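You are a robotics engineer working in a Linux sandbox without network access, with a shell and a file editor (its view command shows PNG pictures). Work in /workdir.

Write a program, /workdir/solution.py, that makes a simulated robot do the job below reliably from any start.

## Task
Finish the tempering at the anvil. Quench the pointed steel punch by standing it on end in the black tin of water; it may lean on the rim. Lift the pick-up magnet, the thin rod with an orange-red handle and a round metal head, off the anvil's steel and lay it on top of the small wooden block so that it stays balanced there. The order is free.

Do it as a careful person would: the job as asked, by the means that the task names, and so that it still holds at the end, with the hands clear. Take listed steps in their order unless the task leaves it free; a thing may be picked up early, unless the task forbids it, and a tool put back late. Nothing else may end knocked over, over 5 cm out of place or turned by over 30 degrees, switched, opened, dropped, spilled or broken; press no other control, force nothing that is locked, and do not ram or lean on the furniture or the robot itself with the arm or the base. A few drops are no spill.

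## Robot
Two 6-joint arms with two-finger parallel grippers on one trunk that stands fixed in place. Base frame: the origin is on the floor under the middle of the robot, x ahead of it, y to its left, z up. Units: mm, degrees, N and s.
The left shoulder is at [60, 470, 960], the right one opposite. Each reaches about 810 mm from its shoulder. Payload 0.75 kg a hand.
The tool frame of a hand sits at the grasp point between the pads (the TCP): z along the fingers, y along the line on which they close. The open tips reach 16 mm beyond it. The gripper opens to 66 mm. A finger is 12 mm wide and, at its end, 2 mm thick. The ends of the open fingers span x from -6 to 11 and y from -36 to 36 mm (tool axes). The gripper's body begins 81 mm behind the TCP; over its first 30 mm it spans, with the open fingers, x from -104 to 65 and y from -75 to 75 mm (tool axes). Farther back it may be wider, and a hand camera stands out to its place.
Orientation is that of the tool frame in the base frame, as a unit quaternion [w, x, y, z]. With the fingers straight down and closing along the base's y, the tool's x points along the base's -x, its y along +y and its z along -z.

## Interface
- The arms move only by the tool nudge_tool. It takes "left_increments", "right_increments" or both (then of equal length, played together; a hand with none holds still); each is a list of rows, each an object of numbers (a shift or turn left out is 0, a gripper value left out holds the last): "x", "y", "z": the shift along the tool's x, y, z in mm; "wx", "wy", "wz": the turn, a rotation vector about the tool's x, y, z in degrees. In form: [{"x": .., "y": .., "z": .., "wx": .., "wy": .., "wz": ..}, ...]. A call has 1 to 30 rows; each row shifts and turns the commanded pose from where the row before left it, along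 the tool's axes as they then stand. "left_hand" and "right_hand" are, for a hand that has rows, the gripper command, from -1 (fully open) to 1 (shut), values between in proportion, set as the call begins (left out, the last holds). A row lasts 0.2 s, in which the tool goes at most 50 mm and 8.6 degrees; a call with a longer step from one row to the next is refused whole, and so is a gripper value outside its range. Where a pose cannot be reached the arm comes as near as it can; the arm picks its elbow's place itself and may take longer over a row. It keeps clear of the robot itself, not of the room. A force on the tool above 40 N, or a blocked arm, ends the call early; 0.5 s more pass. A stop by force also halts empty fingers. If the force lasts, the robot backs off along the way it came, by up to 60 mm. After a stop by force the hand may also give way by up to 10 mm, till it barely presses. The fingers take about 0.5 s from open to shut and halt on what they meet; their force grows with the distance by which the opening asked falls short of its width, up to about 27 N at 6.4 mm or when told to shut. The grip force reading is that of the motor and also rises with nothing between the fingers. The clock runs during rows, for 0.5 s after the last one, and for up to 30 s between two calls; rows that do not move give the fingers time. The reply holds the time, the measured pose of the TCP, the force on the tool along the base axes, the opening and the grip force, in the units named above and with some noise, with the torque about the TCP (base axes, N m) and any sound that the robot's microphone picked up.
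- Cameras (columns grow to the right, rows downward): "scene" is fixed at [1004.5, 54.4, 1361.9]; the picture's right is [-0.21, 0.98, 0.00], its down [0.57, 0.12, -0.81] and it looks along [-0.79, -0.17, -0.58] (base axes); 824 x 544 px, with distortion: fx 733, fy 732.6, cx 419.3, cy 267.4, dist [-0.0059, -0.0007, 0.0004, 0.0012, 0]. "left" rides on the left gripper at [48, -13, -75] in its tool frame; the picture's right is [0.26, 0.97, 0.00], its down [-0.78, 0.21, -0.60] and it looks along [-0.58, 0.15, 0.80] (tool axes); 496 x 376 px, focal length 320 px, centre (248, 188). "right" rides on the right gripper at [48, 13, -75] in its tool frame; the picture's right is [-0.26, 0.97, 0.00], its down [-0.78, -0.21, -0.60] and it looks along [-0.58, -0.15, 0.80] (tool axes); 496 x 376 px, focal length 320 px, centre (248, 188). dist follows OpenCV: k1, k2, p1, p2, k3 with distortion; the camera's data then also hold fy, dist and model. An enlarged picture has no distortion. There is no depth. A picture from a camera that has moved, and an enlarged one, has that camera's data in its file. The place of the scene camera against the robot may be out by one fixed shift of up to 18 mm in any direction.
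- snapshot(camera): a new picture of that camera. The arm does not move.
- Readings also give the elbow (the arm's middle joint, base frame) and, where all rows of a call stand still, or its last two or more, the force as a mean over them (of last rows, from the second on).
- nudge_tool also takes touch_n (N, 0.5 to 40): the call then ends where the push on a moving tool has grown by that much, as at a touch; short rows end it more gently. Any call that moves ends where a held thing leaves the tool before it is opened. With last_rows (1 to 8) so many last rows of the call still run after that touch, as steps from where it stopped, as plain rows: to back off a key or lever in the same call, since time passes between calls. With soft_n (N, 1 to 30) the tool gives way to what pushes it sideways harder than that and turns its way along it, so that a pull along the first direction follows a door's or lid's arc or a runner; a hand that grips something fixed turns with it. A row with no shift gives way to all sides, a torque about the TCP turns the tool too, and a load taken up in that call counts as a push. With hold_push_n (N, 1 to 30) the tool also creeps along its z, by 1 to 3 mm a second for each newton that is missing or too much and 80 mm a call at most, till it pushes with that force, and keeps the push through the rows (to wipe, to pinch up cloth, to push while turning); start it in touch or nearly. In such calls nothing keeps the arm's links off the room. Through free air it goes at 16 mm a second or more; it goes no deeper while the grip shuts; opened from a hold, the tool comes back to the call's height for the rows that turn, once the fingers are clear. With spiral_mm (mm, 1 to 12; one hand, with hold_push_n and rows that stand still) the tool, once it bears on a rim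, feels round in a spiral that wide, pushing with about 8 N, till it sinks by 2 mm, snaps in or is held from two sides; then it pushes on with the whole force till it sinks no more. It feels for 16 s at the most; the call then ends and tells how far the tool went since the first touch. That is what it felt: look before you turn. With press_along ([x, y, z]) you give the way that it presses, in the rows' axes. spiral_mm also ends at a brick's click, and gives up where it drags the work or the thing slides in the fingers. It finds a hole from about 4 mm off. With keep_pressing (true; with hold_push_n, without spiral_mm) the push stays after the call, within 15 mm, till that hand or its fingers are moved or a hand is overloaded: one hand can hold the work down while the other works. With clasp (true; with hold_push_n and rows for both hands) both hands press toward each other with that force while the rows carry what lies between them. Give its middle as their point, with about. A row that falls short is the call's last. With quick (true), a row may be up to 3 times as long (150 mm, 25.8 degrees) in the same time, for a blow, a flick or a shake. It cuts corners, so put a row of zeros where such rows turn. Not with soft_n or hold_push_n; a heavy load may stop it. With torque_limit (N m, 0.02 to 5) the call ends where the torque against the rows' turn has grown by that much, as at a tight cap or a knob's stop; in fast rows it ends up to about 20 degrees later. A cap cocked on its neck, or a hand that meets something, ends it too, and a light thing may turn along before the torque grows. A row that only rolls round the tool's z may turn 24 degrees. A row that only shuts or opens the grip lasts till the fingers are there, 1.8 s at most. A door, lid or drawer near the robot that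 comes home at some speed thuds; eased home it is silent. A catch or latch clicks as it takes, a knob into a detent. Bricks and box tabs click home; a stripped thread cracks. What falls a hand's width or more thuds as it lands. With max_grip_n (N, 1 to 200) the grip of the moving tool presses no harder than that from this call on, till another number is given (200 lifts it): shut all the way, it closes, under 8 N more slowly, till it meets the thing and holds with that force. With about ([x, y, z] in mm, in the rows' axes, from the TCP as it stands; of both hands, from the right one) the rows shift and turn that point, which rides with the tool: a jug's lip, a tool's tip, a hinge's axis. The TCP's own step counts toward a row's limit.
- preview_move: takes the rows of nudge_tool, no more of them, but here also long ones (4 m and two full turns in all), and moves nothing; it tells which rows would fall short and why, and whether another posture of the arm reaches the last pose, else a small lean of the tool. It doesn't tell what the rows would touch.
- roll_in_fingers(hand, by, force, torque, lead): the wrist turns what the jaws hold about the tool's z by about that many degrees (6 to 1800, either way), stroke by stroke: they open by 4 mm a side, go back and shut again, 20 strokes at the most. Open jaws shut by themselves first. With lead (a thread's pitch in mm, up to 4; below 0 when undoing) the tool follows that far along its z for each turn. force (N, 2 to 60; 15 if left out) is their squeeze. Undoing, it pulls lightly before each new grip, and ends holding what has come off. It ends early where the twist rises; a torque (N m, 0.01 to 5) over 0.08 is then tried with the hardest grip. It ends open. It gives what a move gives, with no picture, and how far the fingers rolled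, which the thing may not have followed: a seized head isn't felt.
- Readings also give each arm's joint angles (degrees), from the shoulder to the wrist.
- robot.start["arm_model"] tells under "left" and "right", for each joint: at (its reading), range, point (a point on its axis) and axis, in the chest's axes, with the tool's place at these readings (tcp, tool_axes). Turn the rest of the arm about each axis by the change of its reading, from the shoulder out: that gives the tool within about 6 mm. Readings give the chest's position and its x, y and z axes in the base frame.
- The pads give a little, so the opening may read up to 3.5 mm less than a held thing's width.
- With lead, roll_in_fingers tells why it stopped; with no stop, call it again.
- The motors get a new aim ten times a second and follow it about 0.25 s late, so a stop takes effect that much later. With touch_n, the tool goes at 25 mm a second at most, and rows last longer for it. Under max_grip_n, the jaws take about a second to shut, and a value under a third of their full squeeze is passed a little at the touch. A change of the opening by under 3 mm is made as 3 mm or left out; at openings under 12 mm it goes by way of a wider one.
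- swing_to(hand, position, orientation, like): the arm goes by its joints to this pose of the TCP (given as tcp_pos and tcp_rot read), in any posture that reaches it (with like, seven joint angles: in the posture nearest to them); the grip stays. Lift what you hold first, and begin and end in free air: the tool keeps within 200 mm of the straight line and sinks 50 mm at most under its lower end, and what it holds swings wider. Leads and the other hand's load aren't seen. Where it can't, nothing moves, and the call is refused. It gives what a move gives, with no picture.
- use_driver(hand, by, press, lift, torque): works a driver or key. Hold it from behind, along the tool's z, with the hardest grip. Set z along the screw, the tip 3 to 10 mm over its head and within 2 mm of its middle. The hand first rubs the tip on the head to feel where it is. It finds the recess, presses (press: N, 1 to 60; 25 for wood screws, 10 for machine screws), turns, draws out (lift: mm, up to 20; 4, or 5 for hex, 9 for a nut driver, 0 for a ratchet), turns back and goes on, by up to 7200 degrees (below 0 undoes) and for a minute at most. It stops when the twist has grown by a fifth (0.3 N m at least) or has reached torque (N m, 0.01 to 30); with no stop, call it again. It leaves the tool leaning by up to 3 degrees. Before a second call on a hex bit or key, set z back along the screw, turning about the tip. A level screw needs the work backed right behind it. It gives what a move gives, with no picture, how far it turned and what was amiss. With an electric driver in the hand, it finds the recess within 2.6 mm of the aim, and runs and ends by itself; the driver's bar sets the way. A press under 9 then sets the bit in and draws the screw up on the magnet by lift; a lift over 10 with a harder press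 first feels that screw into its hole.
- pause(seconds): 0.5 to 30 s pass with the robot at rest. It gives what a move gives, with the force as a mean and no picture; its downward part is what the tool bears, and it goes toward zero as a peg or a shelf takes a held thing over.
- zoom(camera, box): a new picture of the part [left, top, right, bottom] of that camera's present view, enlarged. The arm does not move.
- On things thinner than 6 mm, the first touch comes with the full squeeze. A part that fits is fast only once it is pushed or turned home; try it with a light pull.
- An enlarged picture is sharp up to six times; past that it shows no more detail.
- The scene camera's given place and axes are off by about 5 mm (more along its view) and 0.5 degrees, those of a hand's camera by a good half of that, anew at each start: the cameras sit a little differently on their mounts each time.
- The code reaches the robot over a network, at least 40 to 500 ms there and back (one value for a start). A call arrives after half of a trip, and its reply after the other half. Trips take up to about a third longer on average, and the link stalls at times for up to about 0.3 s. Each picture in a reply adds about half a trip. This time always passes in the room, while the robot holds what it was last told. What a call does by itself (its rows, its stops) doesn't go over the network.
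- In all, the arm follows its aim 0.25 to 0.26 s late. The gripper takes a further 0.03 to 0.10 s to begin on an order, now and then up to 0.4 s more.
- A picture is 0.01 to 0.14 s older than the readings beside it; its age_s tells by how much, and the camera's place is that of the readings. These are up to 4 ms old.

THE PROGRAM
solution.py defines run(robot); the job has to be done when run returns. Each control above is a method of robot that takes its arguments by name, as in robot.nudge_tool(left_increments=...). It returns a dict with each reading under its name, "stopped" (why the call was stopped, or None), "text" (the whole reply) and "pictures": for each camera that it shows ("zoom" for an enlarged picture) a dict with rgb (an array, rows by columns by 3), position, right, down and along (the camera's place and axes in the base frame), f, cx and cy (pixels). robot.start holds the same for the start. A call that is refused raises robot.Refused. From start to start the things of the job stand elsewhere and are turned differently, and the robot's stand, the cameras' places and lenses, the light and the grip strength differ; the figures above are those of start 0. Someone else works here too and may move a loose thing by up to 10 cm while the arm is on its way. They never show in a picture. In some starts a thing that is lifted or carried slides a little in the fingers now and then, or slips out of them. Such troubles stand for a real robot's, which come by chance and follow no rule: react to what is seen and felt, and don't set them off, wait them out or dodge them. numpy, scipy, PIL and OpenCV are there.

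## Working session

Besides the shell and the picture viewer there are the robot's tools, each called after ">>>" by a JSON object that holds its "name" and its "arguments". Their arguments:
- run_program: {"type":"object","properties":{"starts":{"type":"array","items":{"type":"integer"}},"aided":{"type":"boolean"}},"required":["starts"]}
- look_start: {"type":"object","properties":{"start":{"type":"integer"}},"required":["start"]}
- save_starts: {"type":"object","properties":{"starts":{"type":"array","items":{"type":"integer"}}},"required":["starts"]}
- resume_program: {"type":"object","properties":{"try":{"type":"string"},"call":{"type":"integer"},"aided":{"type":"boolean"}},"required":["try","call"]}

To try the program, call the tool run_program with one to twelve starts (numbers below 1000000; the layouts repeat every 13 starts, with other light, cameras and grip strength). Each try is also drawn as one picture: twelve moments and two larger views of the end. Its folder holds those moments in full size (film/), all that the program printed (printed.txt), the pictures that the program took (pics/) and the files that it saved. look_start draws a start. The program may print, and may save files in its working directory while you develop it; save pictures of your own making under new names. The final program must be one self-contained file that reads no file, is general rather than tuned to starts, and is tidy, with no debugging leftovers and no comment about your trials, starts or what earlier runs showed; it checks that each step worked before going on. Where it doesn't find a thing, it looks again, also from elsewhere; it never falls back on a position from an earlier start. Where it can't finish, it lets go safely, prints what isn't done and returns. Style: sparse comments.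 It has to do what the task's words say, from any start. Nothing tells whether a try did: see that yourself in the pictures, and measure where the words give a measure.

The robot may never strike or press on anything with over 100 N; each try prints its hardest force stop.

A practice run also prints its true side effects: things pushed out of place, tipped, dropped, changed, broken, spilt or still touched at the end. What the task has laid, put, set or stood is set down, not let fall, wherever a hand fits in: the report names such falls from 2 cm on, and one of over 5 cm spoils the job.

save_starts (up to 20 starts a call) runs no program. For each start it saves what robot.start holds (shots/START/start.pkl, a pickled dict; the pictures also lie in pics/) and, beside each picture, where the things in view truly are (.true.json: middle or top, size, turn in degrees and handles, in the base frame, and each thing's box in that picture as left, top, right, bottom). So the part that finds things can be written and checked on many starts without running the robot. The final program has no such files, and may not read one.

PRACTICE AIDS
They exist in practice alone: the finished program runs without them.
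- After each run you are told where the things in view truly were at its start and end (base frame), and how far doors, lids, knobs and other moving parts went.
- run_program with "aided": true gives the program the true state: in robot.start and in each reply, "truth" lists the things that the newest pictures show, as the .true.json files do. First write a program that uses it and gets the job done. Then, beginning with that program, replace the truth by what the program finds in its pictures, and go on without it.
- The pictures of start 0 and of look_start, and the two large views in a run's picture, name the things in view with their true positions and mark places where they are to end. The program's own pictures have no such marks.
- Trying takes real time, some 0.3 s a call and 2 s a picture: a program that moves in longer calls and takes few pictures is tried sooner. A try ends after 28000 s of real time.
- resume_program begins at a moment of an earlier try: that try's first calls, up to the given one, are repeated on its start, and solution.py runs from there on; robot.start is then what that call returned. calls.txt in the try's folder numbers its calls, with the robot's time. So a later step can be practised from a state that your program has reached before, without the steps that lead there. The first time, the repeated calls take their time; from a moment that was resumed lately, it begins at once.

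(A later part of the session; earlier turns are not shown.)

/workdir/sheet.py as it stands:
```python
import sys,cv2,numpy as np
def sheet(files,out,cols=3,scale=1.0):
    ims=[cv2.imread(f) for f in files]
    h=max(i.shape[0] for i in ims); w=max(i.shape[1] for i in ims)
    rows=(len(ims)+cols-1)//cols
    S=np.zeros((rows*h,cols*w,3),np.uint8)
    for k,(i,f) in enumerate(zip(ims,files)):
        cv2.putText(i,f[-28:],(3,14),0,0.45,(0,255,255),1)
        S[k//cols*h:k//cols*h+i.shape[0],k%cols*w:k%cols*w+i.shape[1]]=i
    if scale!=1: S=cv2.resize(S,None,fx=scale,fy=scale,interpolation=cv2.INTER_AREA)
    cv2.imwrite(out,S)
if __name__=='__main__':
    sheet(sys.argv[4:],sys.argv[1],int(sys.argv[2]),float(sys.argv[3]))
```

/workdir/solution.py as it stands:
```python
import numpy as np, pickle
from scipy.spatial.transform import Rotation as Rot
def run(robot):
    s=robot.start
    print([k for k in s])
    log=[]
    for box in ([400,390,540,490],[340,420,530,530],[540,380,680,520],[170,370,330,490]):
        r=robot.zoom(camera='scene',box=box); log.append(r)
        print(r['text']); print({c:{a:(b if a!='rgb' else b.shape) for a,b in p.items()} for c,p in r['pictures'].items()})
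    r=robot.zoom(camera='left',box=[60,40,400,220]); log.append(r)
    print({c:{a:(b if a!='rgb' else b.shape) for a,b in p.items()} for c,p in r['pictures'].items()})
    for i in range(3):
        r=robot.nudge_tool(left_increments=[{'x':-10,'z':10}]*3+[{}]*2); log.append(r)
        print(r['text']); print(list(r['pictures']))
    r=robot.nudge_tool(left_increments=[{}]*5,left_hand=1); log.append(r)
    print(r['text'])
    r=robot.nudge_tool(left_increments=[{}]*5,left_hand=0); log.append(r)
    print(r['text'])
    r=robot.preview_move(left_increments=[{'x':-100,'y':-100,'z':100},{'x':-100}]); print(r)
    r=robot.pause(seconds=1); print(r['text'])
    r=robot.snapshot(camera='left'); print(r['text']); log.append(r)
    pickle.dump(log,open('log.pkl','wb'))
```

```bash
cd /workdir; ls -R runs/002_start0; cat runs/002_start0/calls.txt; grep -v "^right_\|^chest" runs/002_start0/printed.txt | cut -c1-420 | head -70
```

```text
runs/002_start0:
calls.txt
film
film.png
log.pkl
pics
printed.txt
solution.py

runs/002_start0/film:
00_0s.png
01_0s.png
02_6s.png
03_6s.png
04_6s.png
05_6s.png
06_12s.png
07_12s.png
08_12s.png
09_12s.png
10_15s.png
11_15s.png

runs/002_start0/pics:
000_left.json
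000_left.png
000_right.json
000_right.png
000_scene.json
000_scene.png
001_zoom.json
001_zoom.png
002_zoom.json
002_zoom.png
003_zoom.json
003_zoom.png
004_zoom.json
004_zoom.png
005_zoom.json
005_zoom.png
015_left.json
015_left.png
1 0.2 s zoom
2 0.8 s zoom
3 1.3 s zoom
4 1.8 s zoom
5 2.3 s zoom
6 4.3 s nudge_tool
7 6.2 s nudge_tool
8 8.1 s nudge_tool
9 10.3 s nudge_tool
10 12.4 s nudge_tool
11 12.7 s preview_move
12 14.6 s pause
13 14.9 s snapshot
['stopped', 'text', 't', 'left_tcp_pos', 'left_tcp_rot', 'left_contact_force', 'left_wrist_torque', 'left_opening', 'left_finger_force', 'left_joint angles', 'left_elbow', 'right_tcp_pos', 'right_tcp_rot', 'right_contact_force', 'right_wrist_torque', 'right_opening', 'right_finger_force', 'right_joint angles', 'right_elbow', 'chest position', 'chest axes', 'truth', 'pictures', 'arm_model']
5.42 times; it has an f, cx and cy of its own
{'zoom': {'position': array([1004.5,   54.4, 1361.9]), 'right': array([-0.2141,  0.9768,  0.    ]), 'down': array([ 0.5699,  0.1249, -0.8122]), 'along': array([-0.7933, -0.1739, -0.5834]), 'f': 3972.4, 'cx': 137.6, 'cy': -664.5, 'age_s': 0.045, 'rgb': (543, 824, 3)}}
4.33 times; it has an f, cx and cy of its own
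{'zoom': {'position': array([1004.5,   54.4, 1361.9]), 'right': array([-0.2141,  0.9768,  0.    ]), 'down': array([ 0.5699,  0.1249, -0.8122]), 'along': array([-0.7933, -0.1739, -0.5834]), 'f': 3176.2, 'cx': 344.4, 'cy': -629.0, 'age_s': 0.031, 'rgb': (543, 824, 3)}}
3.87 times; it has an f, cx and cy of its own
{'zoom': {'position': array([1004.5,   54.4, 1361.9]), 'right': array([-0.2141,  0.9768,  0.    ]), 'down': array([ 0.5699,  0.1249, -0.8122]), 'along': array([-0.7933, -0.1739, -0.5834]), 'f': 2839.7, 'cx': -326.6, 'cy': -436.5, 'age_s': 0.028, 'rgb': (543, 824, 3)}}
4.51 times; it has an f, cx and cy of its own
{'zoom': {'position': array([1004.5,   54.4, 1361.9]), 'right': array([-0.2141,  0.9768,  0.    ]), 'down': array([ 0.5699,  0.1249, -0.8122]), 'along': array([-0.7933, -0.1739, -0.5834]), 'f': 3304.0, 'cx': 1176.7, 'cy': -462.8, 'age_s': 0.038, 'rgb': (543, 824, 3)}}
{'zoom': {'position': array([ 294.3,   79.6, 1069.8]), 'right': array([-0.2562,  0.9666,  0.0128]), 'down': array([0.782 , 0.1994, 0.5905]), 'along': array([ 0.5682,  0.1614, -0.8069]), 'f': 467.3, 'cx': 274.3, 'cy': 272.6, 'age_s': 0.023, 'rgb': (376, 496, 3)}}
t: 4.3
left_tcp_pos: [368.7, 94.2, 967.1]
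left_tcp_rot: [-0.006, 0.001, 1.0, 0.005]
left_contact_force: [-14.6, 16.4, -4.7]
left_mean force: [-13.7, 15.99, -4.01]
left_wrist_torque: [0.2, 0.25, 0.04]
left_opening: 65.9
left_finger_force: 0.2
left_joint angles: [50.5, 27.5, 0.0, 68.6, 0.2, 84.9, 50.4]
left_elbow: [182.0, 321.9, 1199.1]
left joints allow a turn about the tool's z of: [220.0, -120.0]
[]
t: 6.2
left_tcp_pos: [397.8, 94.6, 936.3]
left_tcp_rot: [-0.007, 0.001, 1.0, 0.005]
left_contact_force: [-15.7, 15.8, -1.8]
left_mean force: [-15.48, 16.0, -2.68]
left_wrist_torque: [0.25, 0.25, 0.04]
left_opening: 65.9
left_finger_force: 0.0
left_joint angles: [47.9, 32.6, 0.0, 65.9, 0.2, 82.5, 47.8]
left_elbow: [202.0, 313.0, 1180.0]
left joints allow a turn about the tool's z of: [220.0, -120.0]
[]
t: 8.1
left_tcp_pos: [428.6, 94.7, 907.7]
left_tcp_rot: [-0.008, 0.0, 1.0, 0.005]
left_contact_force: [-17.5, 16.5, -1.7]
left_mean force: [-17.14, 16.75, -1.54]
left_wrist_torque: [0.22, 0.26, 0.02]
left_opening: 65.9
left_finger_force: 0.1
left_joint angles: [45.4, 38.7, 0.0, 60.8, 0.2, 81.6, 45.3]
left_elbow: [223.9, 303.1, 1156.9]
left joints allow a turn about the tool's z of: [220.0, -130.0]
[]
t: 10.3
left_tcp_pos: [431.0, 92.7, 907.3]
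left_tcp_rot: [-0.002, 0.0, 1.0, 0.0]
left_contact_force: [-3.3, 1.8, 1.7]
left_mean force: [-4.06, 3.44, 1.77]
left_wrist_torque: [-0.03, -0.14, 0.01]
left_opening: 0.0
left_finger_force: 21.0
left_joint angles: [45.4, 38.7, 0.0, 60.9, 0.2, 80.7, 45.3]
left_elbow: [223.9, 303.1, 1156.9]
left joints allow a turn about the tool's z of: [220.0, -130.0]
t: 12.4
left_tcp_pos: [430.3, 93.3, 907.5]
left_tcp_rot: [-0.004, 0.0, 1.0, 0.002]
left_contact_force: [-11.4, 11.0, -1.7]
left_mean force: [-11.0, 10.74, -1.57]
left_wrist_torque: [-0.3, -0.14, 0.01]
left_opening: 33.1
left_finger_force: 0.1
left_joint angles: [45.4, 38.7, 0.0, 60.8, 0.2, 81.0, 45.3]
left_elbow: [223.9, 303.1, 1156.9]
left joints allow a turn about the tool's z of: [220.0, -130.0]
{'stopped': None, 'text': 'left hand would fall short: row 1, 2 (row 1: joint 2 at its end (1 is at the shoulder); short by 91.0 mm and 0.0 degrees; no clear posture reaches the last pose from here)', 'left hand would fall short': 'row 1, 2 (row 1: joint 2 at its end (1 is at the shoulder); short by 91.0 mm and 0.0 degrees; no clear posture reaches the last pose from here)', 'truth': [{'name': 'stout centre punch', '
t: 14.6
```

```bash
cd /workdir; python3 sheet.py v/a.png 2 1 runs/002_start0/pics/00{1,2,3,4}_zoom.png runs/002_start0/pics/005_zoom.png runs/002_start0/pics/015_left.png
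```

```text
(no output)
```

View /workdir/v/a.png

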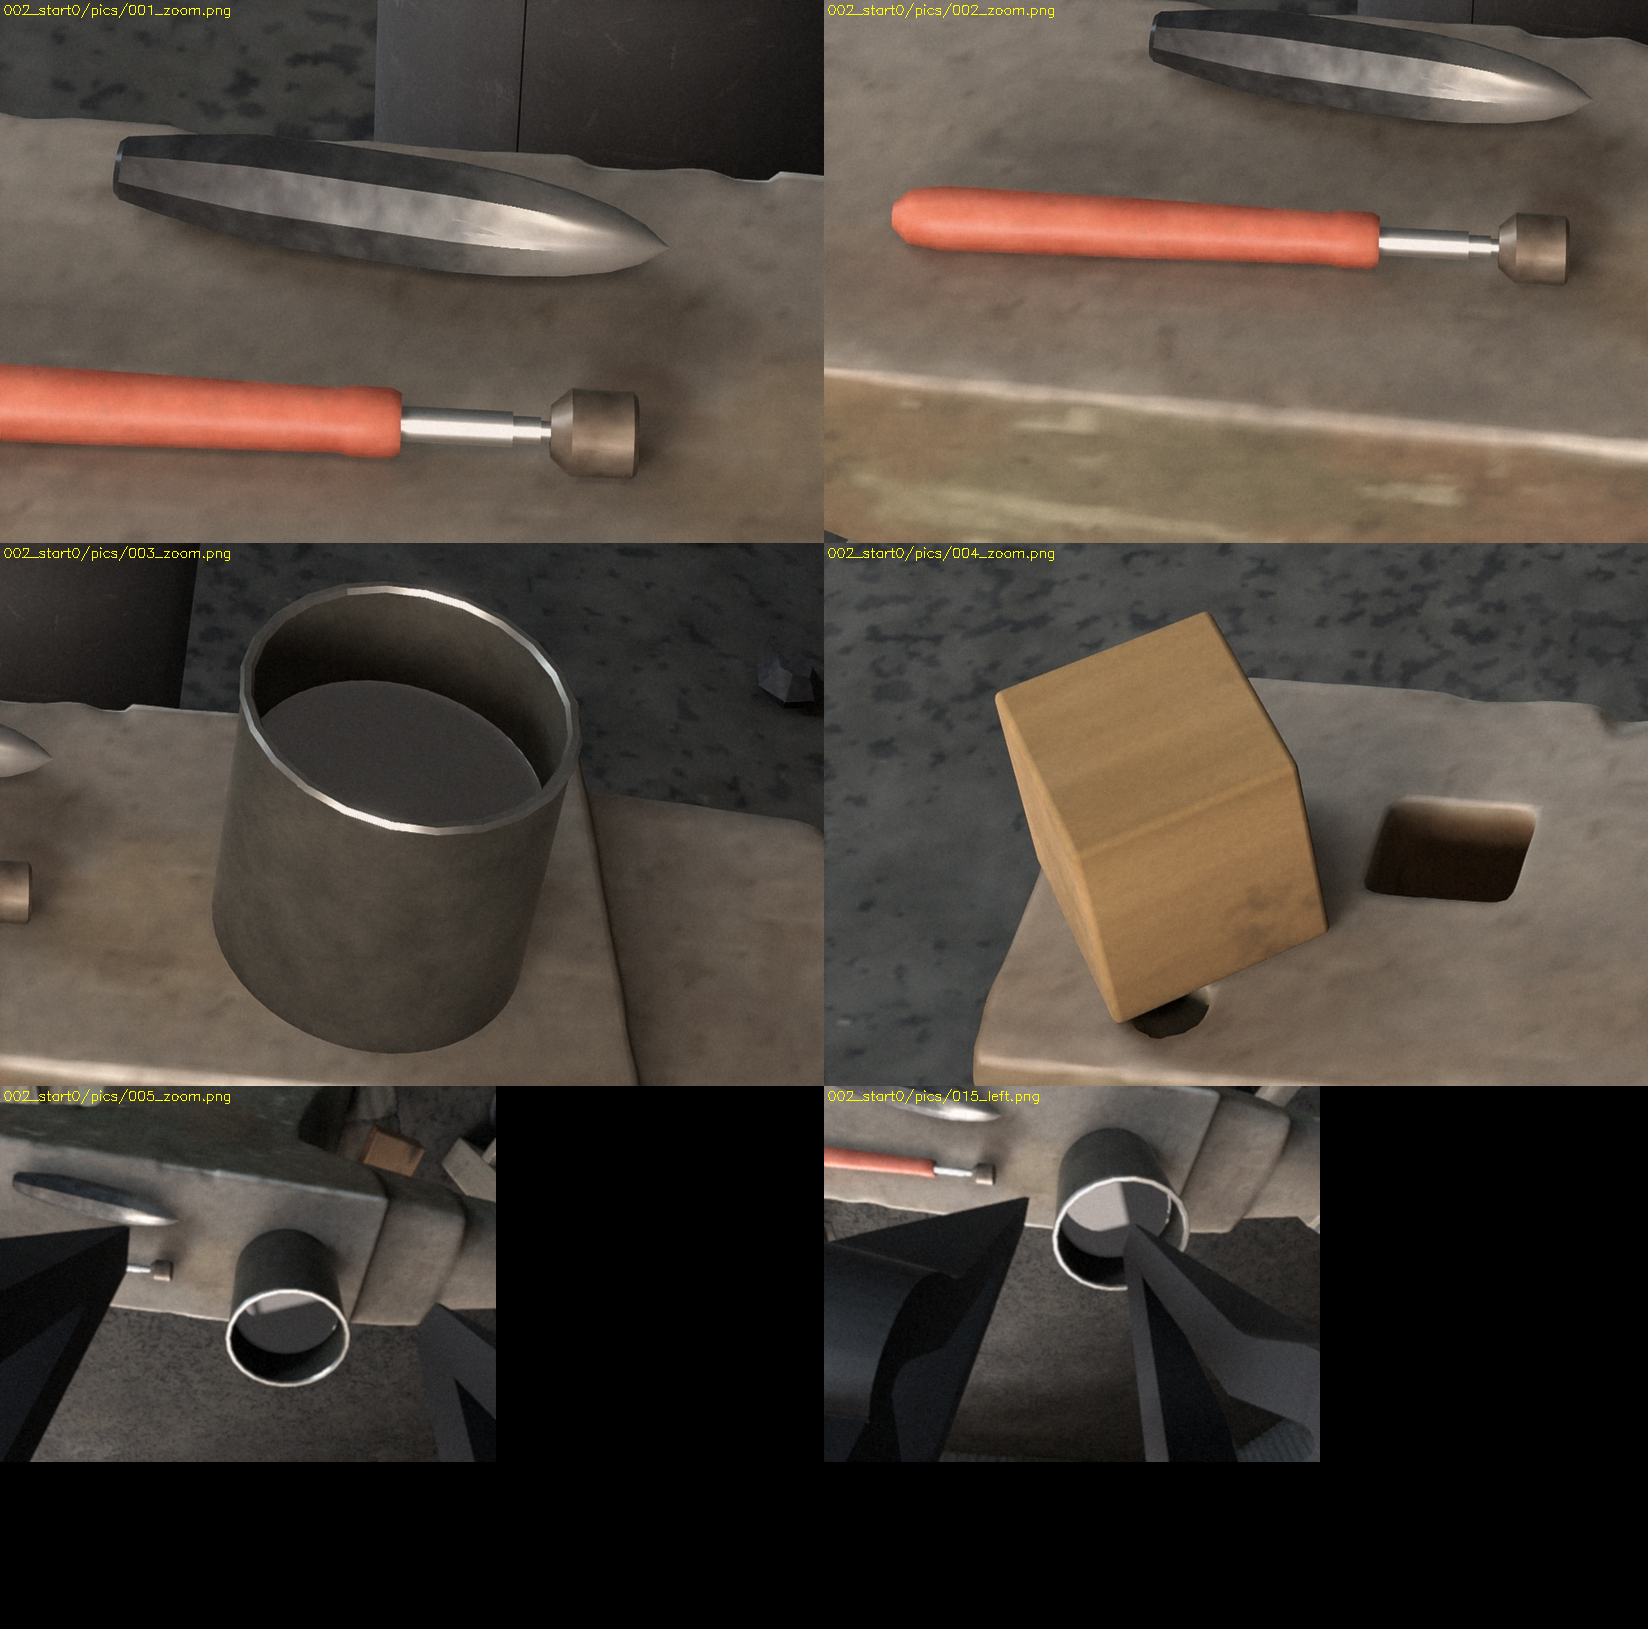

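```bash
cd /workdir; cat > u.py <<'E'
import json,pickle,cv2,numpy as np
from scipy.spatial.transform import Rotation as Rot
np.set_printoptions(precision=2,suppress=True,linewidth=160)
def load(png):
    d=json.load(open(png[:-4]+'.json'))
    for k in ('position','right','down','along'): d[k]=np.array(d[k],float)
    d['rgb']=cv2.imread(png)[:,:,::-1].copy()
    return d
def proj(c,P):
    P=np.asarray(P,float)-c['position']; z=P@c['along']
    return np.stack([c['cx']+c['f']*(P@c['right'])/z,c['cy']+c.get('fy',c['f'])*(P@c['down'])/z],-1)
def back(c,uv,z):
    uv=np.asarray(uv,float)
    d=((uv[...,:1]-c['cx'])/c['f'])*c['right']+((uv[...,1:]-c['cy'])/c.get('fy',c['f']))*c['down']+c['along']
    return c['position']+d*((z-c['position'][2])/d[...,2:])
def truth(i):
    seen={}
    for c in ('scene','left','right'):
        for t in json.load(open(f'shots/{i}/pics/000_{c}.true.json'))['things']: seen.setdefault(t['name'],t)
    return seen
E
python3 - <<'E'
from u import *
c=load('runs/002_start0/pics/001_zoom.png')
print('punch ends',back(c,[[116,168],[669,246]],731))
a,b=back(c,[[116,168],[669,246]],731)
# resample along the axis, perpendicular to view
ax=(b-a)/np.linalg.norm(b-a); v=(a+b)/2-c['position']; n=np.cross(ax,v); n/=np.linalg.norm(n)
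s=np.arange(-5,125,0.1); t=np.arange(-15,15,0.1)
P=a+s[None,:,None]*ax+t[:,None,None]*n
uv=proj(c,P).astype(np.float32)
im=cv2.remap(c['rgb'],uv[...,0],uv[...,1],cv2.INTER_LINEAR)
im=np.clip(im*1.6,0,255).astype(np.uint8)
for k in range(0,121,10): cv2.line(im,(50+k*10,0),(50+k*10,20),(255,255,0)); cv2.putText(im,str(k),(52+k*10,12),0,0.4,(255,255,0))
for k in (-10,-5,0,5,10): 
    for x in range(0,1300,50): cv2.line(im,(x,150+k*10),(x+4,150+k*10),(0,255,0))
c=load('runs/002_start0/pics/002_zoom.png')
a,b=back(c,[[892-824,214],[1569-824,250]],728); print('magnet',a,b,np.linalg.norm(b-a))
ax=(b-a)/np.linalg.norm(b-a); v=(a+b)/2-c['position']; n=np.cross(ax,v); n/=np.linalg.norm(n)
s=np.arange(-5,255,0.2); t=np.arange(-15,15,0.2)
P=a+s[None,:,None]*ax+t[:,None,None]*n
uv=proj(c,P).astype(np.float32)
im2=cv2.remap(c['rgb'],uv[...,0],uv[...,1],cv2.INTER_LINEAR)
for k in range(0,181,10): cv2.line(im2,(25+k*5,0),(25+k*5,20),(255,255,0)); cv2.putText(im2,str(k),(27+k*5,12),0,0.4,(255,255,0))
for k in (-10,-5,0,5,10): 
    for x in range(0,1300,50): cv2.line(im2,(x,75+k*5),(x+4,75+k*5),(0,255,0))
cv2.imwrite('v/a.png',np.vstack([im,im2])[:,:,::-1])
# camera errors from tin boxes
th=np.linspace(0,2*np.pi,100)
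for i in range(13):
    for cam in ('scene','left','right'):
        c=load(f'shots/{i}/pics/000_{cam}.png')
        for t in json.load(open(f'shots/{i}/pics/000_{cam}.true.json'))['things']:
            if t['name']=='old tin':
                P=np.array([[t['centre'][0]+42*np.cos(a),t['centre'][1]+42*np.sin(a),z] for a in th for z in (720,808)])
            elif t['name']=='timber block':
                y=np.radians(t['yaw']); P=np.array([[t['centre'][0]+sx*27.5*np.cos(y)-sy*31*np.sin(y),t['centre'][1]+sx*27.5*np.sin(y)+sy*31*np.cos(y),z] for sx in (-1,1) for sy in (-1,1) for z in (720,780)])
            else: continue
            uv=proj(c,P); bx=np.r_[uv.min(0),uv.max(0)]
            d=np.array(t['box'])-bx
            print(i,cam,t['name'][:7],d, 'deg',np.degrees((d[:2]+d[2:])/2/c['f']))
E
```

```text
punch ends [[441.34 -73.72 731.  ]
 [437.75  42.43 731.  ]]
magnet [ 509.89 -124.71  728.  ] [484.79  41.74 728.  ] 168.33775581415227
0 scene old tin [ 5.99 -6.7   5.19 -6.06] deg [ 0.44 -0.5 ]
0 scene timber  [ 6.63  1.96  5.06 -1.21] deg [0.46 0.03]
0 left old tin [ 11.97 -13.39  14.43 -11.  ] deg [ 2.36 -2.18]Traceback (most recent call last):
  File "<stdin>", line 38, in <module>
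KeyError: 'box'
```

View /workdir/v/a.png

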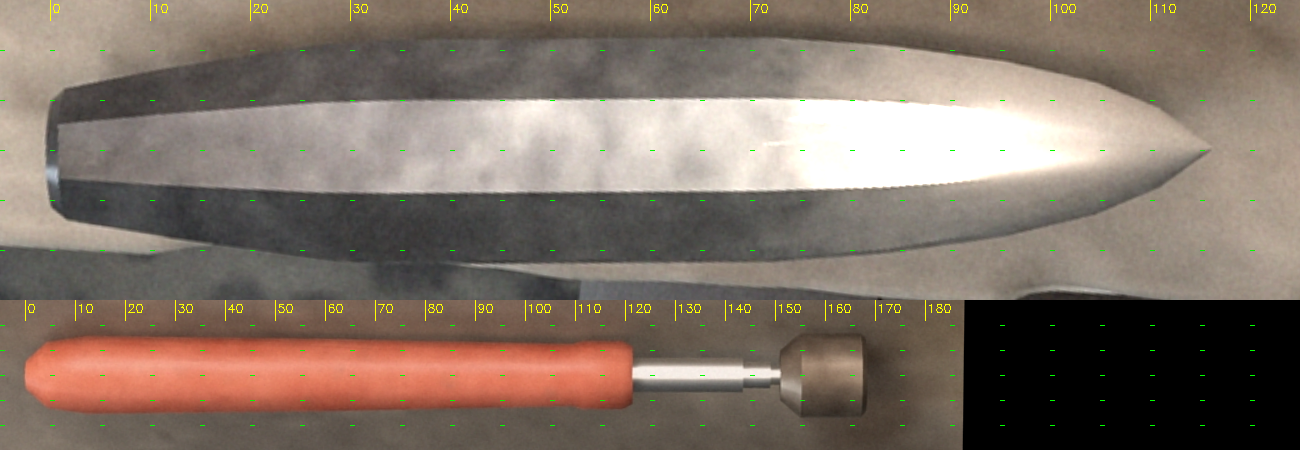

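```bash
cd /workdir; cat > kin.py <<'E'
import numpy as np
from scipy.spatial.transform import Rotation as Rot
UP=np.array([0,0,1.0])
def unit(v): v=np.asarray(v,float); return v/np.linalg.norm(v,axis=-1,keepdims=True)
def turn(axis,deg): return Rot.from_rotvec(unit(axis)*np.radians(deg)).as_matrix()
class Kin:
    def __init__(s,start,side):
        m=start['arm_model'][side]
        s.keep=[0,1,3,4,5,6]
        s.at=np.array(m['at'])[s.keep]; s.range=np.array(m['range'])[s.keep]
        s.chest=np.array(start['chest position'])
        pt=np.array(m['point'])[s.keep]+s.chest; ax=unit(np.array(m['axis'])[s.keep])
        s.pt,s.ax,s.tcp,s.R=pt,ax,np.array(m['tcp'])+s.chest,np.array(m['tool_axes']).T
        p,R,pt,ax=s.fk(np.zeros(6),True)
        s.tcp,s.R,s.pt,s.ax,s.at=p,R,pt,ax,np.zeros(6)
    def fk(s,q,full=False):
        R,t=np.eye(3),np.zeros(3); pts=[];axs=[]
        for a,p,d in zip(s.ax,s.pt,np.asarray(q)-s.at):
            pts.append(R@p+t); axs.append(R@a)
            Q=turn(a,d); t=t+R@(p-Q@p); R=R@Q
        if full: return R@s.tcp+t,R@s.R,np.array(pts),np.array(axs)
        return R@s.tcp+t,R@s.R
E
python3 - <<'E'
from u import *; from kin import *
s=pickle.load(open('shots/0/start.pkl','rb'))
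for side in ('left','right'):
    k=Kin(s,side); print(k.pt,k.ax,k.tcp,k.R,sep='\n')
th=np.linspace(0,2*np.pi,100)
for i in range(13):
    for cam in ('scene','left','right'):
        c=load(f'shots/{i}/pics/000_{cam}.png')
        for t in json.load(open(f'shots/{i}/pics/000_{cam}.true.json'))['things']:
            if 'box' not in t: continue
            if t['name']=='old tin':
                P=np.array([[t['centre'][0]+42*np.cos(a),t['centre'][1]+42*np.sin(a),z] for a in th for z in (720,808)])
            elif t['name']=='timber block':
                y=np.radians(t['yaw']); P=np.array([[t['centre'][0]+sx*27.5*np.cos(y)-sy*31*np.sin(y),t['centre'][1]+sx*27.5*np.sin(y)+sy*31*np.cos(y),z] for sx in (-1,1) for sy in (-1,1) for z in (720,780)])
            else: continue
            uv=proj(c,P); bx=np.r_[uv.min(0),uv.max(0)]
            d=np.array(t['box'])-bx
            print(i,cam,t['name'][:7],d, 'deg',np.degrees((d[:2]+d[2:])/2/c['f']))
E
```

```text
[[  60.    470.    912.  ]
 [  60.    470.    960.  ]
 [ 119.51  470.03 1260.02]
 [ 119.6   470.01 1460.07]
 [ 119.54  470.04 1560.11]
 [ 119.55  469.97 1664.83]]
[[ 0.  0. -1.]
 [-0.  1.  0.]
 [-0.  1.  0.]
 [ 0. -0. -1.]
 [-0.  1. -0.]
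 [ 0.  0. -1.]]
[ 119.41  470.04 1759.83]
[[ 1.  0. -0.]
 [-0.  1. -0.]
 [ 0.  0.  1.]]
[[  60.   -470.    911.9 ]
 [  60.   -470.    960.  ]
 [ 119.53 -469.99 1260.03]
 [ 119.59 -469.95 1460.01]
 [ 119.61 -470.02 1560.05]
 [ 119.64 -470.03 1664.76]]
[[ 0.  0.  1.]
 [-0.  1.  0.]
 [-0.  1.  0.]
 [-0.  0.  1.]
 [-0.  1. -0.]
 [-0.  0.  1.]]
[ 119.55 -470.04 1759.77]
[[ 1. -0. -0.]
 [ 0.  1.  0.]
 [ 0. -0.  1.]]
0 scene old tin [ 5.99 -6.7   5.19 -6.06] deg [ 0.44 -0.5 ]
0 scene timber  [ 6.63  1.96  5.06 -1.21] deg [0.46 0.03]
0 left old tin [ 11.97 -13.39  14.43 -11.  ] deg [ 2.36 -2.18]
0 right timber  [6.15 6.57 4.98 4.39] deg [0.99 0.98]
1 scene old tin [ 0.54 -3.81  2.02 -1.92] deg [ 0.13 -0.3 ]
1 scene timber  [ 0.57 -0.55 -0.6  -1.39] deg [-0.  -0.1]
1 left old tin [ 8.91 -4.63 10.73 -3.45] deg [ 1.76 -0.72]
1 right old tin [-41.55   2.18 -93.03 -17.03] deg [-12.03  -1.33]
1 right timber  [-16.9   14.4  -18.04  15.01] deg [-3.12  2.63]
2 scene old tin [ -3.73 -13.26  -0.51 -10.81] deg [-0.17 -0.94]
2 scene timber  [ -4.66 -11.97  -4.61 -13.22] deg [-0.36 -0.98]
2 left old tin [ 1.86 14.8   4.35 14.88] deg [0.56 2.65]
2 right old tin [  18.56    3.57 -115.84  -48.14] deg [-8.7  -3.99]
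2 right timber  [  5.27 -17.47   5.33 -17.22] deg [ 0.95 -3.1 ]
3 scene old tin [ 3.27 -3.61  5.41 -2.73] deg [ 0.34 -0.25]
3 scene timber  [ 4.69 -2.45  3.75 -4.02] deg [ 0.33 -0.25]
3 left old tin [ 9.18 -3.89  9.02 -3.2 ] deg [ 1.63 -0.63]
3 left timber  [117.02  27.17   8.78 -53.45] deg [11.25 -2.35]
3 right old tin [ -12.69   29.68 -128.71  -45.19] deg [-12.64  -1.39]
3 right timber  [-6.94 21.62 -9.58 17.81] deg [-1.48  3.53]
4 scene old tin [ -0.86 -10.73   0.68  -8.  ] deg [-0.01 -0.73]
4 scene timber  [-2.05 -7.41 -3.24 -8.28] deg [-0.21 -0.61]
4 left old tin [ 2.83 16.72  5.48 16.91] deg [0.74 3.01]
4 right old tin [  16.71   24.23 -104.47  -57.77] deg [-7.85 -3.  ]
4 right timber  [9.97 3.52 6.92 1.26] deg [1.51 0.43]
5 scene old tin [  0.33 -11.8    4.24  -7.98] deg [ 0.18 -0.77]
5 scene timber  [  0.15  -9.46   0.25 -10.48] deg [ 0.02 -0.78]
5 left old tin [-22.02 -12.51 -17.94  -9.04] deg [-3.57 -1.93]
5 left timber  [ 40.2   11.55 -34.64 -30.87] deg [ 0.5  -1.73]
5 right timber  [  2.57  24.43 -19.82  15.79] deg [-1.54  3.6 ]
6 scene old tin [ 3.15 -4.6   5.15 -2.69] deg [ 0.39 -0.35]
6 scene timber  [ 4.99  0.52  4.79 -0.86] deg [ 0.47 -0.02]
6 left old tin [-15.63  14.75 -11.82  15.77] deg [-2.45  2.73]
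6 right old tin [ 27.4    3.2  -56.5  -81.98] deg [-2.6  -7.04]
6 right timber  [-0.05 12.29  1.21 12.13] deg [0.1  2.18]
7 scene old tin [ 9.83 -0.48 12.74  1.6 ] deg [1.06 0.05]
7 scene timber  [7.73 2.9  6.33 2.89] deg [0.66 0.27]
7 left old tin [8.46 0.64 9.61 0.95] deg [1.62 0.14]
7 left timber  [ 64.78  -3.98   6.   -51.65] deg [ 6.33 -4.97]
7 right timber  [ 4.17 -3.08  2.66 -3.62] deg [ 0.61 -0.6 ]
8 scene old tin [ 1.24 -8.23  2.62 -7.32] deg [ 0.19 -0.76]
8 scene timber  [ 1.68 -6.93  1.34 -9.43] deg [ 0.15 -0.8 ]
8 left old tin [20.56 23.05 21.17 21.26] deg [3.73 3.96]
8 left timber  [41.63 28.07 24.83 -0.89] deg [5.94 2.43]
8 right old tin [  3.62  24.05 -57.6  -33.19] deg [-4.83 -0.82]
8 right timber  [ 5.73 20.68  4.25 17.1 ] deg [0.89 3.38]
9 scene old tin [ -0.93  -4.92   1.46 -14.75] deg [ 0.02 -0.77]
9 scene timber  [-4.32 -0.32 -5.54 -2.9 ] deg [-0.39 -0.13]
9 left old tin [ 10.4  -18.79  11.76 -16.32] deg [ 1.98 -3.14]
9 right old tin [ 18.12   3.95 -85.96 -69.77] deg [-6.07 -5.89]
9 right timber  [  6.26 -11.39   5.24 -12.62] deg [ 1.03 -2.15]
10 scene old tin [ 2.54 -3.82  4.81 -2.62] deg [ 0.29 -0.25]
10 scene timber  [ 4.18 -2.73  1.59 -5.35] deg [ 0.23 -0.32]
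10 left old tin [-2.97 -3.13 -1.99  0.17] deg [-0.44 -0.26]
10 right old tin [ 29.01 -15.72 -51.4  -89.08] deg [-2.   -9.37]
10 right timber  [  7.85 -15.79   7.35 -16.04] deg [ 1.36 -2.85]
11 scene old tin [ 2.85 -2.62  4.44 -1.83] deg [ 0.38 -0.23]
11 scene timber  [ 3.75  0.21  2.05 -0.46] deg [ 0.3  -0.01]
11 left old tin [ 8.98  3.23 10.2   3.76] deg [1.71 0.62]
11 right old tin [ -7.21   3.66 -91.02 -23.98] deg [-8.78 -1.82]
11 right timber  [ 4.99 19.38 -0.29 13.7 ] deg [0.42 2.96]
12 scene old tin [-7.5  -8.21 -7.88 -7.82] deg [-0.6  -0.63]
12 scene timber  [-6.65 -1.76 -8.53 -4.42] deg [-0.59 -0.24]
12 left old tin [  0.65 -13.46   3.09 -11.74] deg [ 0.33 -2.25]
12 left timber  [ 58.05  12.57 -13.82 -55.08] deg [ 3.96 -3.8 ]
12 right old tin [   8.52   41.56 -166.24  -34.53] deg [-14.1    0.63]
12 right timber  [-1.95 -7.63 -1.12 -5.88] deg [-0.27 -1.21]
```

```bash
cd /workdir; cat > xlib.py <<'E'
import numpy as np, pickle
from scipy.spatial.transform import Rotation as Rot
np.set_printoptions(precision=1,suppress=True,linewidth=160)
UP=np.array([0,0,1.0])
def unit(v): v=np.asarray(v,float); return v/np.linalg.norm(v,axis=-1,keepdims=True)
def turn(axis,deg): return Rot.from_rotvec(unit(axis)*np.radians(deg)).as_matrix()
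def ik(side,p,R):
    sg=-1 if side=='left' else 1
    S=np.array([60,-470*sg,960.]); W=p-200*R[:,2]-S
    phi=np.arctan2(W[1],W[0]); r=np.hypot(W[0],W[1]); L1,L2,dl=305.85,300.,11.22
    c=(W@W-L1**2-L2**2)/(2*L1*L2)
    if c>1: return None
    b=np.arccos(c); t1=np.arctan2(r,W[2])-np.arctan2(L2*np.sin(b),L1+L2*np.cos(b))
    Q=(turn(UP,np.degrees(phi))@turn([0,1,0],np.degrees(t1+b))).T@R
    e=Rot.from_matrix(Q).as_euler('ZYZ',degrees=True)
    return np.array([sg*np.degrees(phi),np.degrees(t1)-dl,0,np.degrees(b)+dl,sg*e[0],e[1],sg*e[2]])
def grasp_R(head,a,r,flip):
    """head: direction the fingers lean to; flip=+1: camera on the lower side"""
    h=unit([head[0],head[1],0]); z=h*np.sin(np.radians(a))-UP*np.cos(np.radians(a))
    x=-flip*(h*np.cos(np.radians(a))+UP*np.sin(np.radians(a)))
    return turn(h,r)@np.column_stack([x,np.cross(z,x),z])
class Arm:
    def __init__(s,robot,side,log):
        s.robot,s.side,s.log=robot,side,log; s.take(robot.start); s.cp,s.cR=s.p.copy(),s.R.copy()
    def take(s,r,tag=''):
        s.r=r; s.p=np.array(r[s.side+'_tcp_pos']); q=r[s.side+'_tcp_rot']
        s.R=Rot.from_quat([*q[1:],q[0]]).as_matrix(); s.f=np.array(r[s.side+'_contact_force']); s.open=r[s.side+'_opening']
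        s.log.append(r)
    def say(s,tag):
        e=np.degrees(Rot.from_matrix(s.R@s.cR.T).as_rotvec())
        print(f"{tag} t={s.r['t']} p={s.p} err={s.p-s.cp} {e} F={s.f} T={np.round(np.array(s.r[s.side+'_wrist_torque'])*1000)} open={s.open} g={s.r[s.side+'_finger_force']} q={np.array(s.r[s.side+'_joint angles'])} stop={s.r['stopped']}")
        extra=[l for l in s.r['text'].split('\n') if not l.startswith(('left_','right_','chest','t:','left joints','right joints'))]
        if extra: print('    ',extra)
    def rows(s,p,R,step,dstep=8):
        rv=Rot.from_matrix(s.cR.T@R).as_rotvec(); n=int(max(1,np.ceil(np.linalg.norm(p-s.cp)/step),np.ceil(np.degrees(np.linalg.norm(rv))/dstep)))
        out=[]
        for i in range(n):
            Ri=s.cR@Rot.from_rotvec(rv*i/n).as_matrix(); d=Ri.T@(p-s.cp)/n; w=np.degrees(rv)/n
            out.append(dict(zip(('x','y','z','wx','wy','wz'),map(float,[*d,*w]))))
        return out
    def go(s,p,R=None,step=30,rest=2,tag='go',grip=None,**kw):
        p=np.array(p,float); R=s.cR if R is None else R
        rows=s.rows(p,R,step)+[{}]*rest
        if grip is not None: kw[s.side+'_hand']=float(grip)
        for i in range(0,len(rows),30):
            r=s.robot.nudge_tool(**{s.side+'_increments':rows[i:i+30]},**kw); s.take(r)
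            if r['stopped']: break
        s.cp,s.cR=p,R
        s.say(tag)
        if r['stopped']: s.cp,s.cR=s.p.copy(),s.R.copy()
        return r
    def settle(s,p,R,n=2):
        for i in range(n):
            s.go(s.cp+(p-s.p),R@s.R.T@s.cR,tag='settle')
    def grip(s,mm,n=4,**kw):
        r=s.robot.nudge_tool(**{s.side+'_increments':[{}]*n,s.side+'_hand':float(1-2*mm/66)},**kw); s.take(r); s.say('grip')
def things(r): return {t['name']:t for t in r['truth']}
def look(robot,log,at=None,size=200,cam='scene'):
    if at is None: r=robot.snapshot(camera=cam)
    else:
        c=robot.start['pictures']['scene'] if 'scene' in robot.start['pictures'] else look.c
        P=np.array(at)-c['position']; z=P@c['along']; u=c['cx']+c['f']*(P@c['right'])/z; v=c['cy']+c['f']*(P@c['down'])/z
        w=c['f']*size/z/2; h=w*544/824
        u=np.clip(u,w,824-w); v=np.clip(v,h,544-h)
        r=robot.zoom(camera='scene',box=[int(u-w),int(v-h),int(u+w),int(v+h)])
    log.append(r)
    for n,t in things(r).items():
        if 'gas' not in n and 'inner' not in n and getattr(look,'last',{}).get(n)!=(t['centre'],t.get('tilt'),t.get('yaw')):
            print('      TRUE',n,t['centre'],t.get('yaw'),t.get('tilt'),t.get('foot_top_z'),t.get('axis'),t.get('now'))
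            look.last={**getattr(look,'last',{}),n:(t['centre'],t.get('tilt'),t.get('yaw'))}
    return r
E
python3 - <<'E'
from xlib import *
s=pickle.load(open('shots/0/start.pkl','rb'))
for side in ('left','right'):
    a=Arm(type('R',(),{'start':s})(),side,[]); print(ik(side,a.p,a.R),s[side+'_joint angles'])
h=np.array([-0.13,0.99,0])
for name,H in (('0',(505,-67)),('4',(555,-67)),('5',(505,-17)),('7',(555,-17))):
    for ds in (-20,0,20,40):
        p=np.array([*H,735.])+h*ds
        out=[]
        for r in (0,10,20,30):
            best=None
            for a in range(0,60,2):
                q=ik('right',p,grasp_R(h,a,-r,1))
                if q is not None and q[1]<67 and q[3]>25: best=a;break
            out.append(best)
        print(name,ds,out)
E
```

```text
[53.1 23.4  0.  70.1  0.2 87.2 53. ] [53.2, 23.5, 0.0, 70.1, 0.2, 87.2, 53.0]
[32.9 10.4  0.  81.8 -0.1 88.4 32.8] [32.9, 10.5, 0.0, 81.7, -0.1, 88.5, 32.7]
0 -20 [2, 0, 0, 0]
0 0 [8, 0, 0, 0]
0 20 [16, 0, 0, 0]
0 40 [22, 6, 0, 0]
4 -20 [None, 8, 0, 0]
4 0 [None, 16, 0, 0]
4 20 [None, 26, 6, 0]
4 40 [None, None, 14, 2]
5 -20 [22, 6, 0, 0]
5 0 [34, 12, 2, 0]
5 20 [None, 20, 8, 0]
5 40 [None, 30, 14, 6]
7 -20 [None, None, 14, 2]
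7 0 [None, None, 22, 8]
7 20 [None, None, None, 16]
7 40 [None, None, None, 30]
```

```bash
cd /workdir; cat > e.py <<'E'
def run(robot):
    log=[]
    try: body(robot,log)
    finally: pickle.dump(log,open('log.pkl','wb'))
def body(robot,log):
    T=things(robot.start); A=Arm(robot,'right',log); L=Arm(robot,'left',log)
    L.go(L.p+[-20,150,60])
    h=unit(T['magnet handle']['axis']); c=np.array(T['magnet handle']['handles'][0])
    g=c+h*38; R=grasp_R(h,15,-10,1); z=R[:,2]
    tip=g-UP*7   # fingertips at the anvil
    p=tip-16*z
    print(ik('right',p,R))
    A.go(p+UP*160,R); look(robot,log,cam='right')
    A.go(p-z*70,R,grip=0); A.settle(p-z*70,R); look(robot,log,cam='right'); look(robot,log,p+UP*80,330)
    A.go(p-z*25,R,step=10); A.settle(p-z*25,R,1);look(robot,log,cam='right'); look(robot,log,p)
    A.go(p+z*15,R,step=3,touch_n=8,rest=0); look(robot,log,p,140)
    A.go(A.cp,R); 
    A.grip(0); look(robot,log,cam='right'); look(robot,log,p,200)
    p=A.p.copy()
    for dz in (4,8,14,22,35,60,100):
        A.go(p+UP*dz,R,step=3,rest=3); look(robot,log,p+UP*dz*.7,240)
    look(robot,log,cam='right')
    b=np.array(T['timber block']['centre']); b[2]=780
    R2=grasp_R(h,15,0,1)
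    p2=b+UP*2-16*R2[:,2]
    A.go(p2+UP*40,R2); A.settle(p2+UP*40,R2,1); look(robot,log,cam='right'); look(robot,log,p2,240)
    A.go(p2-UP*15,R2,step=3,touch_n=6,rest=0); look(robot,log,p2,240); look(robot,log,cam='right')
    A.grip(26); look(robot,log,p2,240)
    A.go(A.cp+UP*60,step=8); look(robot,log,p2,240)
    robot.pause(seconds=3); look(robot,log,p2,240)
E
cat xlib.py e.py > solution.py
```

```text
(no output)
```

>>> {"name": "run_program", "arguments": {"starts": [0], "aided": true}}

```text
start 0: the program ran to its end; ended at 64 s after 46 calls; force stops 0; side effects: none; picture: runs/003_start0/film.png
truly, at the start (base frame, mm): stout centre punch middle [445.0, -20.0, 731.0], turned 90.0 degrees; old tin middle [478.0, 128.0, 764.0], turned -156.0 degrees; pick-up magnet middle [498.0, -11.0, 728.0], turned 6.0 degrees; timber block middle [514.0, -268.0, 750.0], turned 133.0 degrees; gas forge plug middle [512.0, -505.0, 930.0], turned 90.0 degrees; magnet inner tube middle [502.0, -39.0, 728.0], slid to 74.0 (shut 0.0, open 74.0); magnet handle middle [505.0, -67.0, 728.0], slid to 85.0 (shut 0.0, open 85.0); gas forge cord middle [615.0, -531.0, 820.0]
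truly, at the end (base frame, mm): stout centre punch middle [445.0, -20.0, 731.0], turned 90.0 degrees; old tin middle [478.0, 128.0, 764.0], turned -156.0 degrees; pick-up magnet middle [498.0, -11.0, 728.0], turned 6.0 degrees; timber block middle [514.0, -268.0, 750.0], turned 133.0 degrees; gas forge plug middle [512.0, -505.0, 930.0], turned 90.0 degrees; magnet handle middle [505.0, -67.0, 728.0], slid to 85.0 (shut 0.0, open 85.0); magnet inner tube middle [502.0, -39.0, 728.0], slid to 74.0 (shut 0.0, open 74.0); gas forge cord middle [615.0, -531.0, 820.0]
truly, parts that move: magnet inner tube slides from 0 (shut) to 74 (open) mm: 74 at the start, 74 to 74 on the way, 74 at the end; magnet handle slides from 0 (shut) to 85 (open) mm: 85 at the start, 85 to 85 on the way, 85 at the end
 42.3  56.1   0.   59.4   8.9  48.1 -61.6] stop=None
go t=27.9 p=[494.9 -43.2 758.6] err=[-0.6 -1.  -7.5] [-0.3  0.1  0.1] F=[11.9 12.4 -7.5] T=[ 290. -200.  -50.] open=0.0 g=20.8 q=[ 42.3  56.1   0.   59.4   8.8  48.5 -61.6] stop=None
go t=30.2 p=[493.7 -43.8 760.1] err=[ -1.8  -1.6 -12. ] [-0.5  0.4  0.2] F=[17.4 15.3 -8.7] T=[ 300. -210.  -70.] open=0.0 g=21.4 q=[ 42.3  55.9   0.   59.4   8.7  49.  -61.5] stop=None
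go t=32.8 p=[492.6 -45.  764.7] err=[ -2.9  -2.8 -15.4] [-0.9  0.8  0. ] F=[ 5.1  5.  -8. ] T=[ 270. -230.  -40.] open=0.0 g=21.4 q=[ 42.3  55.3   0.   59.5   8.6  50.1 -61.2] stop=None
go t=35.8 p=[492.5 -44.8 777.8] err=[ -3.   -2.6 -15.3] [-0.8  0.7  0.1] F=[ 7.5  6.8 -8.4] T=[160. -90. -70.] open=0.0 g=20.7 q=[ 42.4  54.    0.   59.4   8.4  51.4 -60.9] stop=None
go t=39.6 p=[491.8 -44.9 801.2] err=[ -3.7  -2.7 -16.9] [-1.   1.   0.2] F=[-1.6 -1.4 -8.6] T=[ 270. -190.  -30.] open=0.0 g=21.3 q=[ 42.4  51.8   0.   58.8   8.1  54.4 -60.4] stop=None
go t=44.4 p=[492.6 -44.  840.5] err=[ -2.9  -1.8 -17.6] [-1.1  1.   0.3] F=[-2.8 -1.6 -8.7] T=[ 260. -240.  -30.] open=0.0 g=21.1 q=[ 42.4  49.    0.   56.5   7.7  59.5 -59.7] stop=None
go t=48.3 p=[ 511.5 -270.9  831.7] err=[-3.   1.2 -5.8] [ 0.5  0.6 -0. ] F=[14.6  5.3 -6.9] T=[   0. -350.  -80.] open=0.0 g=21.5 q=[ 17.6  35.2   0.   84.1  17.9  59.7 -88.8] stop=None
settle t=49.7 p=[ 511.6 -272.5  833.3] err=[-6.   0.8 -9.9] [0.7 1.5 0.2] F=[-1.7  0.7 -8.9] T=[ 140. -280. -130.] open=0.0 g=21.1 q=[ 17.6  35.1   0.   83.9  17.5  60.4 -88.7] stop=None
      TRUE small file [591.0, -136.0, 436.0] 2.0 2 [425.0, 447.0] None None
go t=53.1 p=[ 517.5 -271.7  832.8] err=[ 3.   0.4 50.3] [ 0.6 -1.1  0.1] F=[ 3.7  1.8 -0.2] T=[  10. -310.  -30.] open=0.0 g=21.1 q=[ 17.5  35.1   0.   84.1  17.6  58.3 -89.2] stop=stopped in row 7 (right hand): the force on the tool changed by as much as was asked; the commanded pose now lies on the row's line, as far along as the tool got
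     ["stopped in row 7 (right hand): the force on the tool changed by as much as was asked; the commanded pose now lies on the row's line, as far along as the tool got"]
grip t=56.0 p=[ 515.9 -271.7  832.9] err=[-1.6  0.   0.1] [0.  0.6 0.1] F=[-0.6 -0.1 -0.9] T=[ -40. -370.  -50.] open=26.0 g=0.1 q=[ 17.5  35.1   0.   84.1  17.7  58.7 -89.2] stop=None
go t=59.3 p=[ 513.4 -272.7  877.2] err=[ -4.1  -1.  -15.6] [-0.2  2.3  0.3] F=[-2.1  0.  -8.8] T=[ 150. -330.  -60.] open=26.0 g=0.0 q=[ 17.4  31.9   0.   80.4  16.7  67.1 -86.7] stop=None
```

```bash
cd /workdir; head -24 runs/003_start0/printed.txt | cut -c1-260; ls runs/003_start0/pics/*.png | tr '\n' ' ' | sed 's#runs/003_start0/pics/##g'
```

```text
go t=2.3 p=[ 322.5  238.3 1048.8] err=[ 0.6 -4.6 -4.5] [0.2 0.7 0.1] F=[ 13.3 -12.7   6.1] T=[100. 100.  20.] open=65.9 g=0.1 q=[41.3 -0.8  0.  93.2  0.3 89.  41.2] stop=None
[ 42.6  60.    0.   56.1   9.   47.5 -61.3]
go t=6.2 p=[500.  -39.1 899.4] err=[ 2.1 -3.3  3.2] [-0.2 -0.1 -0.4] F=[-23.5 -21.3  -3.2] T=[ 150. -340.  -80.] open=65.9 g=0.0 q=[ 42.4  47.    0.   49.    6.8  67.4 -57.9] stop=None
      TRUE stout centre punch [445.0, -20.0, 731.0] 90.0 0 [720.0, 742.0] None None
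      TRUE old tin [478.0, 128.0, 764.0] -156.0 0 [720.0, 808.0] None None
      TRUE pick-up magnet [498.0, -11.0, 728.0] 6.0 90 [717.0, 739.0] None None
      TRUE timber block [514.0, -268.0, 750.0] 133.0 0 [720.0, 780.0] None None
      TRUE magnet handle [505.0, -67.0, 728.0] None None None [-0.13, 0.99, 0.0] 85.0
go t=8.8 p=[491.6 -52.4 810.8] err=[3.  2.9 8. ] [ 0.2 -0.6  0. ] F=[3.1 4.  5.1] T=[-270.  230.   80.] open=33.1 g=0.0 q=[ 41.9  48.5   0.   63.9   8.4  50.9 -61.3] stop=None
settle t=10.2 p=[489.  -55.8 802.5] err=[3.3 2.3 7.7] [ 0.2 -0.7  0.1] F=[4.3 4.2 5.6] T=[-310.  240.   90.] open=33.1 g=0.1 q=[ 41.7  48.5   0.   65.4   9.   49.7 -62.1] stop=None
settle t=11.7 p=[488.5 -56.3 801.4] err=[3.2 1.3 6.3] [ 0.2 -0.7  0.1] F=[5.1 3.5 4.6] T=[-310.  200.  100.] open=33.1 g=0.0 q=[ 41.7  48.6   0.   65.5   9.   49.6 -62.1] stop=None
      TRUE tapered drift [564.0, -160.0, 437.0] 8.0 0 [430.0, 445.0] None None
go t=14.8 p=[496.5 -45.3 762.8] err=[ 1.9 -2.6  2.8] [-0.5  0.   0. ] F=[-18.2 -17.6   4.1] T=[-70. 210.   0.] open=33.1 g=0.0 q=[ 42.1  55.6   0.   59.4   8.5  49.1 -61.5] stop=None
settle t=16.2 p=[497.6 -40.5 763.3] err=[ 4.9 -0.3  6.1] [ 0.1 -0.6 -0. ] F=[3.7 2.3 3.6] T=[-280.  170.   90.] open=33.1 g=0.1 q=[ 42.3  55.7   0.   59.4   9.   47.7 -61.7] stop=None
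      TRUE oilstone box lid [508.0, 254.0, 455.0] 176.0 0 [446.0, 463.0] None None
      TRUE oilstone box [508.0, 254.0, 438.0] 176.0 0 [430.0, 446.0] None None
go t=18.7 p=[496.2 -41.5 758.2] err=[-3.7 -9.9 36.2] [ 0.2 -0.1 -0. ] F=[ 2.3  1.7 -2.2] T=[-90.  20.  40.] open=33.1 g=0.1 q=[ 42.3  56.2   0.   59.5   9.   47.7 -61.7] stop=stopped in row 3 (right hand): the force on the tool changed by as much as was asked;
     ["stopped in row 3 (right hand): the force on the tool changed by as much as was asked; the commanded pose now lies on the row's line, as far along as the tool got"]
go t=20.7 p=[495.  -42.1 757.8] err=[-1.2 -0.6 -0.4] [ 0.  -0.   0.1] F=[-9.2 -8.1 -0.9] T=[ 210. -280.  -40.] open=33.1 g=0.0 q=[ 42.3  56.2   0.   59.4   9.1  48.1 -61.7] stop=None
grip t=22.5 p=[495.5 -42.2 758.1] err=[-0.7 -0.7 -0.1] [-0.  -0.1  0.1] F=[ 1.2  0.4 -1.2] T=[ 20.  70. -20.] open=0.0 g=21.2 q=[ 42.3  56.2   0.   59.4   8.9  48.1 -61.7] stop=None
go t=25.5 p=[495.7 -42.1 758.7] err=[ 0.2  0.1 -3.4] [-0.  -0.1  0.1] F=[ 7.9  7.6 -4.6] T=[ 260. -190.  -90.] open=0.0 g=21.4 q=[ 42.3  56.1   0.   59.4   8.9  48.1 -61.6] stop=None
go t=27.9 p=[494.9 -43.2 758.6] err=[-0.6 -1.  -7.5] [-0.3  0.1  0.1] F=[11.9 12.4 -7.5] T=[ 290. -200.  -50.] open=0.0 g=20.8 q=[ 42.3  56.1   0.   59.4   8.8  48.5 -61.6] stop=None
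go t=30.2 p=[493.7 -43.8 760.1] err=[ -1.8  -1.6 -12. ] [-0.5  0.4  0.2] F=[17.4 15.3 -8.7] T=[ 300. -210.  -70.] open=0.0 g=21.4 q=[ 42.3  55.9   0.   59.4   8.7  49.  -61.5] stop=None
go t=32.8 p=[492.6 -45.  764.7] err=[ -2.9  -2.8 -15.4] [-0.9  0.8  0. ] F=[ 5.1  5.  -8. ] T=[ 270. -230.  -40.] open=0.0 g=21.4 q=[ 42.3  55.3   0.   59.5   8.6  50.1 -61.2] stop=None
000_left.png 000_right.png 000_scene.png 004_right.png 009_right.png 010_zoom.png 013_right.png 014_zoom.png 017_zoom.png 021_right.png 022_zoom.png 024_zoom.png 027_zoom.png 029_zoom.png 031_zoom.png 034_zoom.png 037_zoom.png 039_zoom.png 041_right.png 045_right.png 046_zoom.png 048_zoom.png 049_right.png 052_zoom.png 054_zoom.png 057_zoom.png 
```

```bash
cd /workdir; P=runs/003_start0/pics; python3 sheet.py v/a.png 2 1 $P/010_zoom.png $P/017_zoom.png $P/046_zoom.png $P/057_zoom.png; python3 sheet.py v/b.png 3 1 $P/004_right.png $P/009_right.png $P/013_right.png $P/021_right.png $P/041_right.png $P/045_right.png
```

```text
(no output)
```

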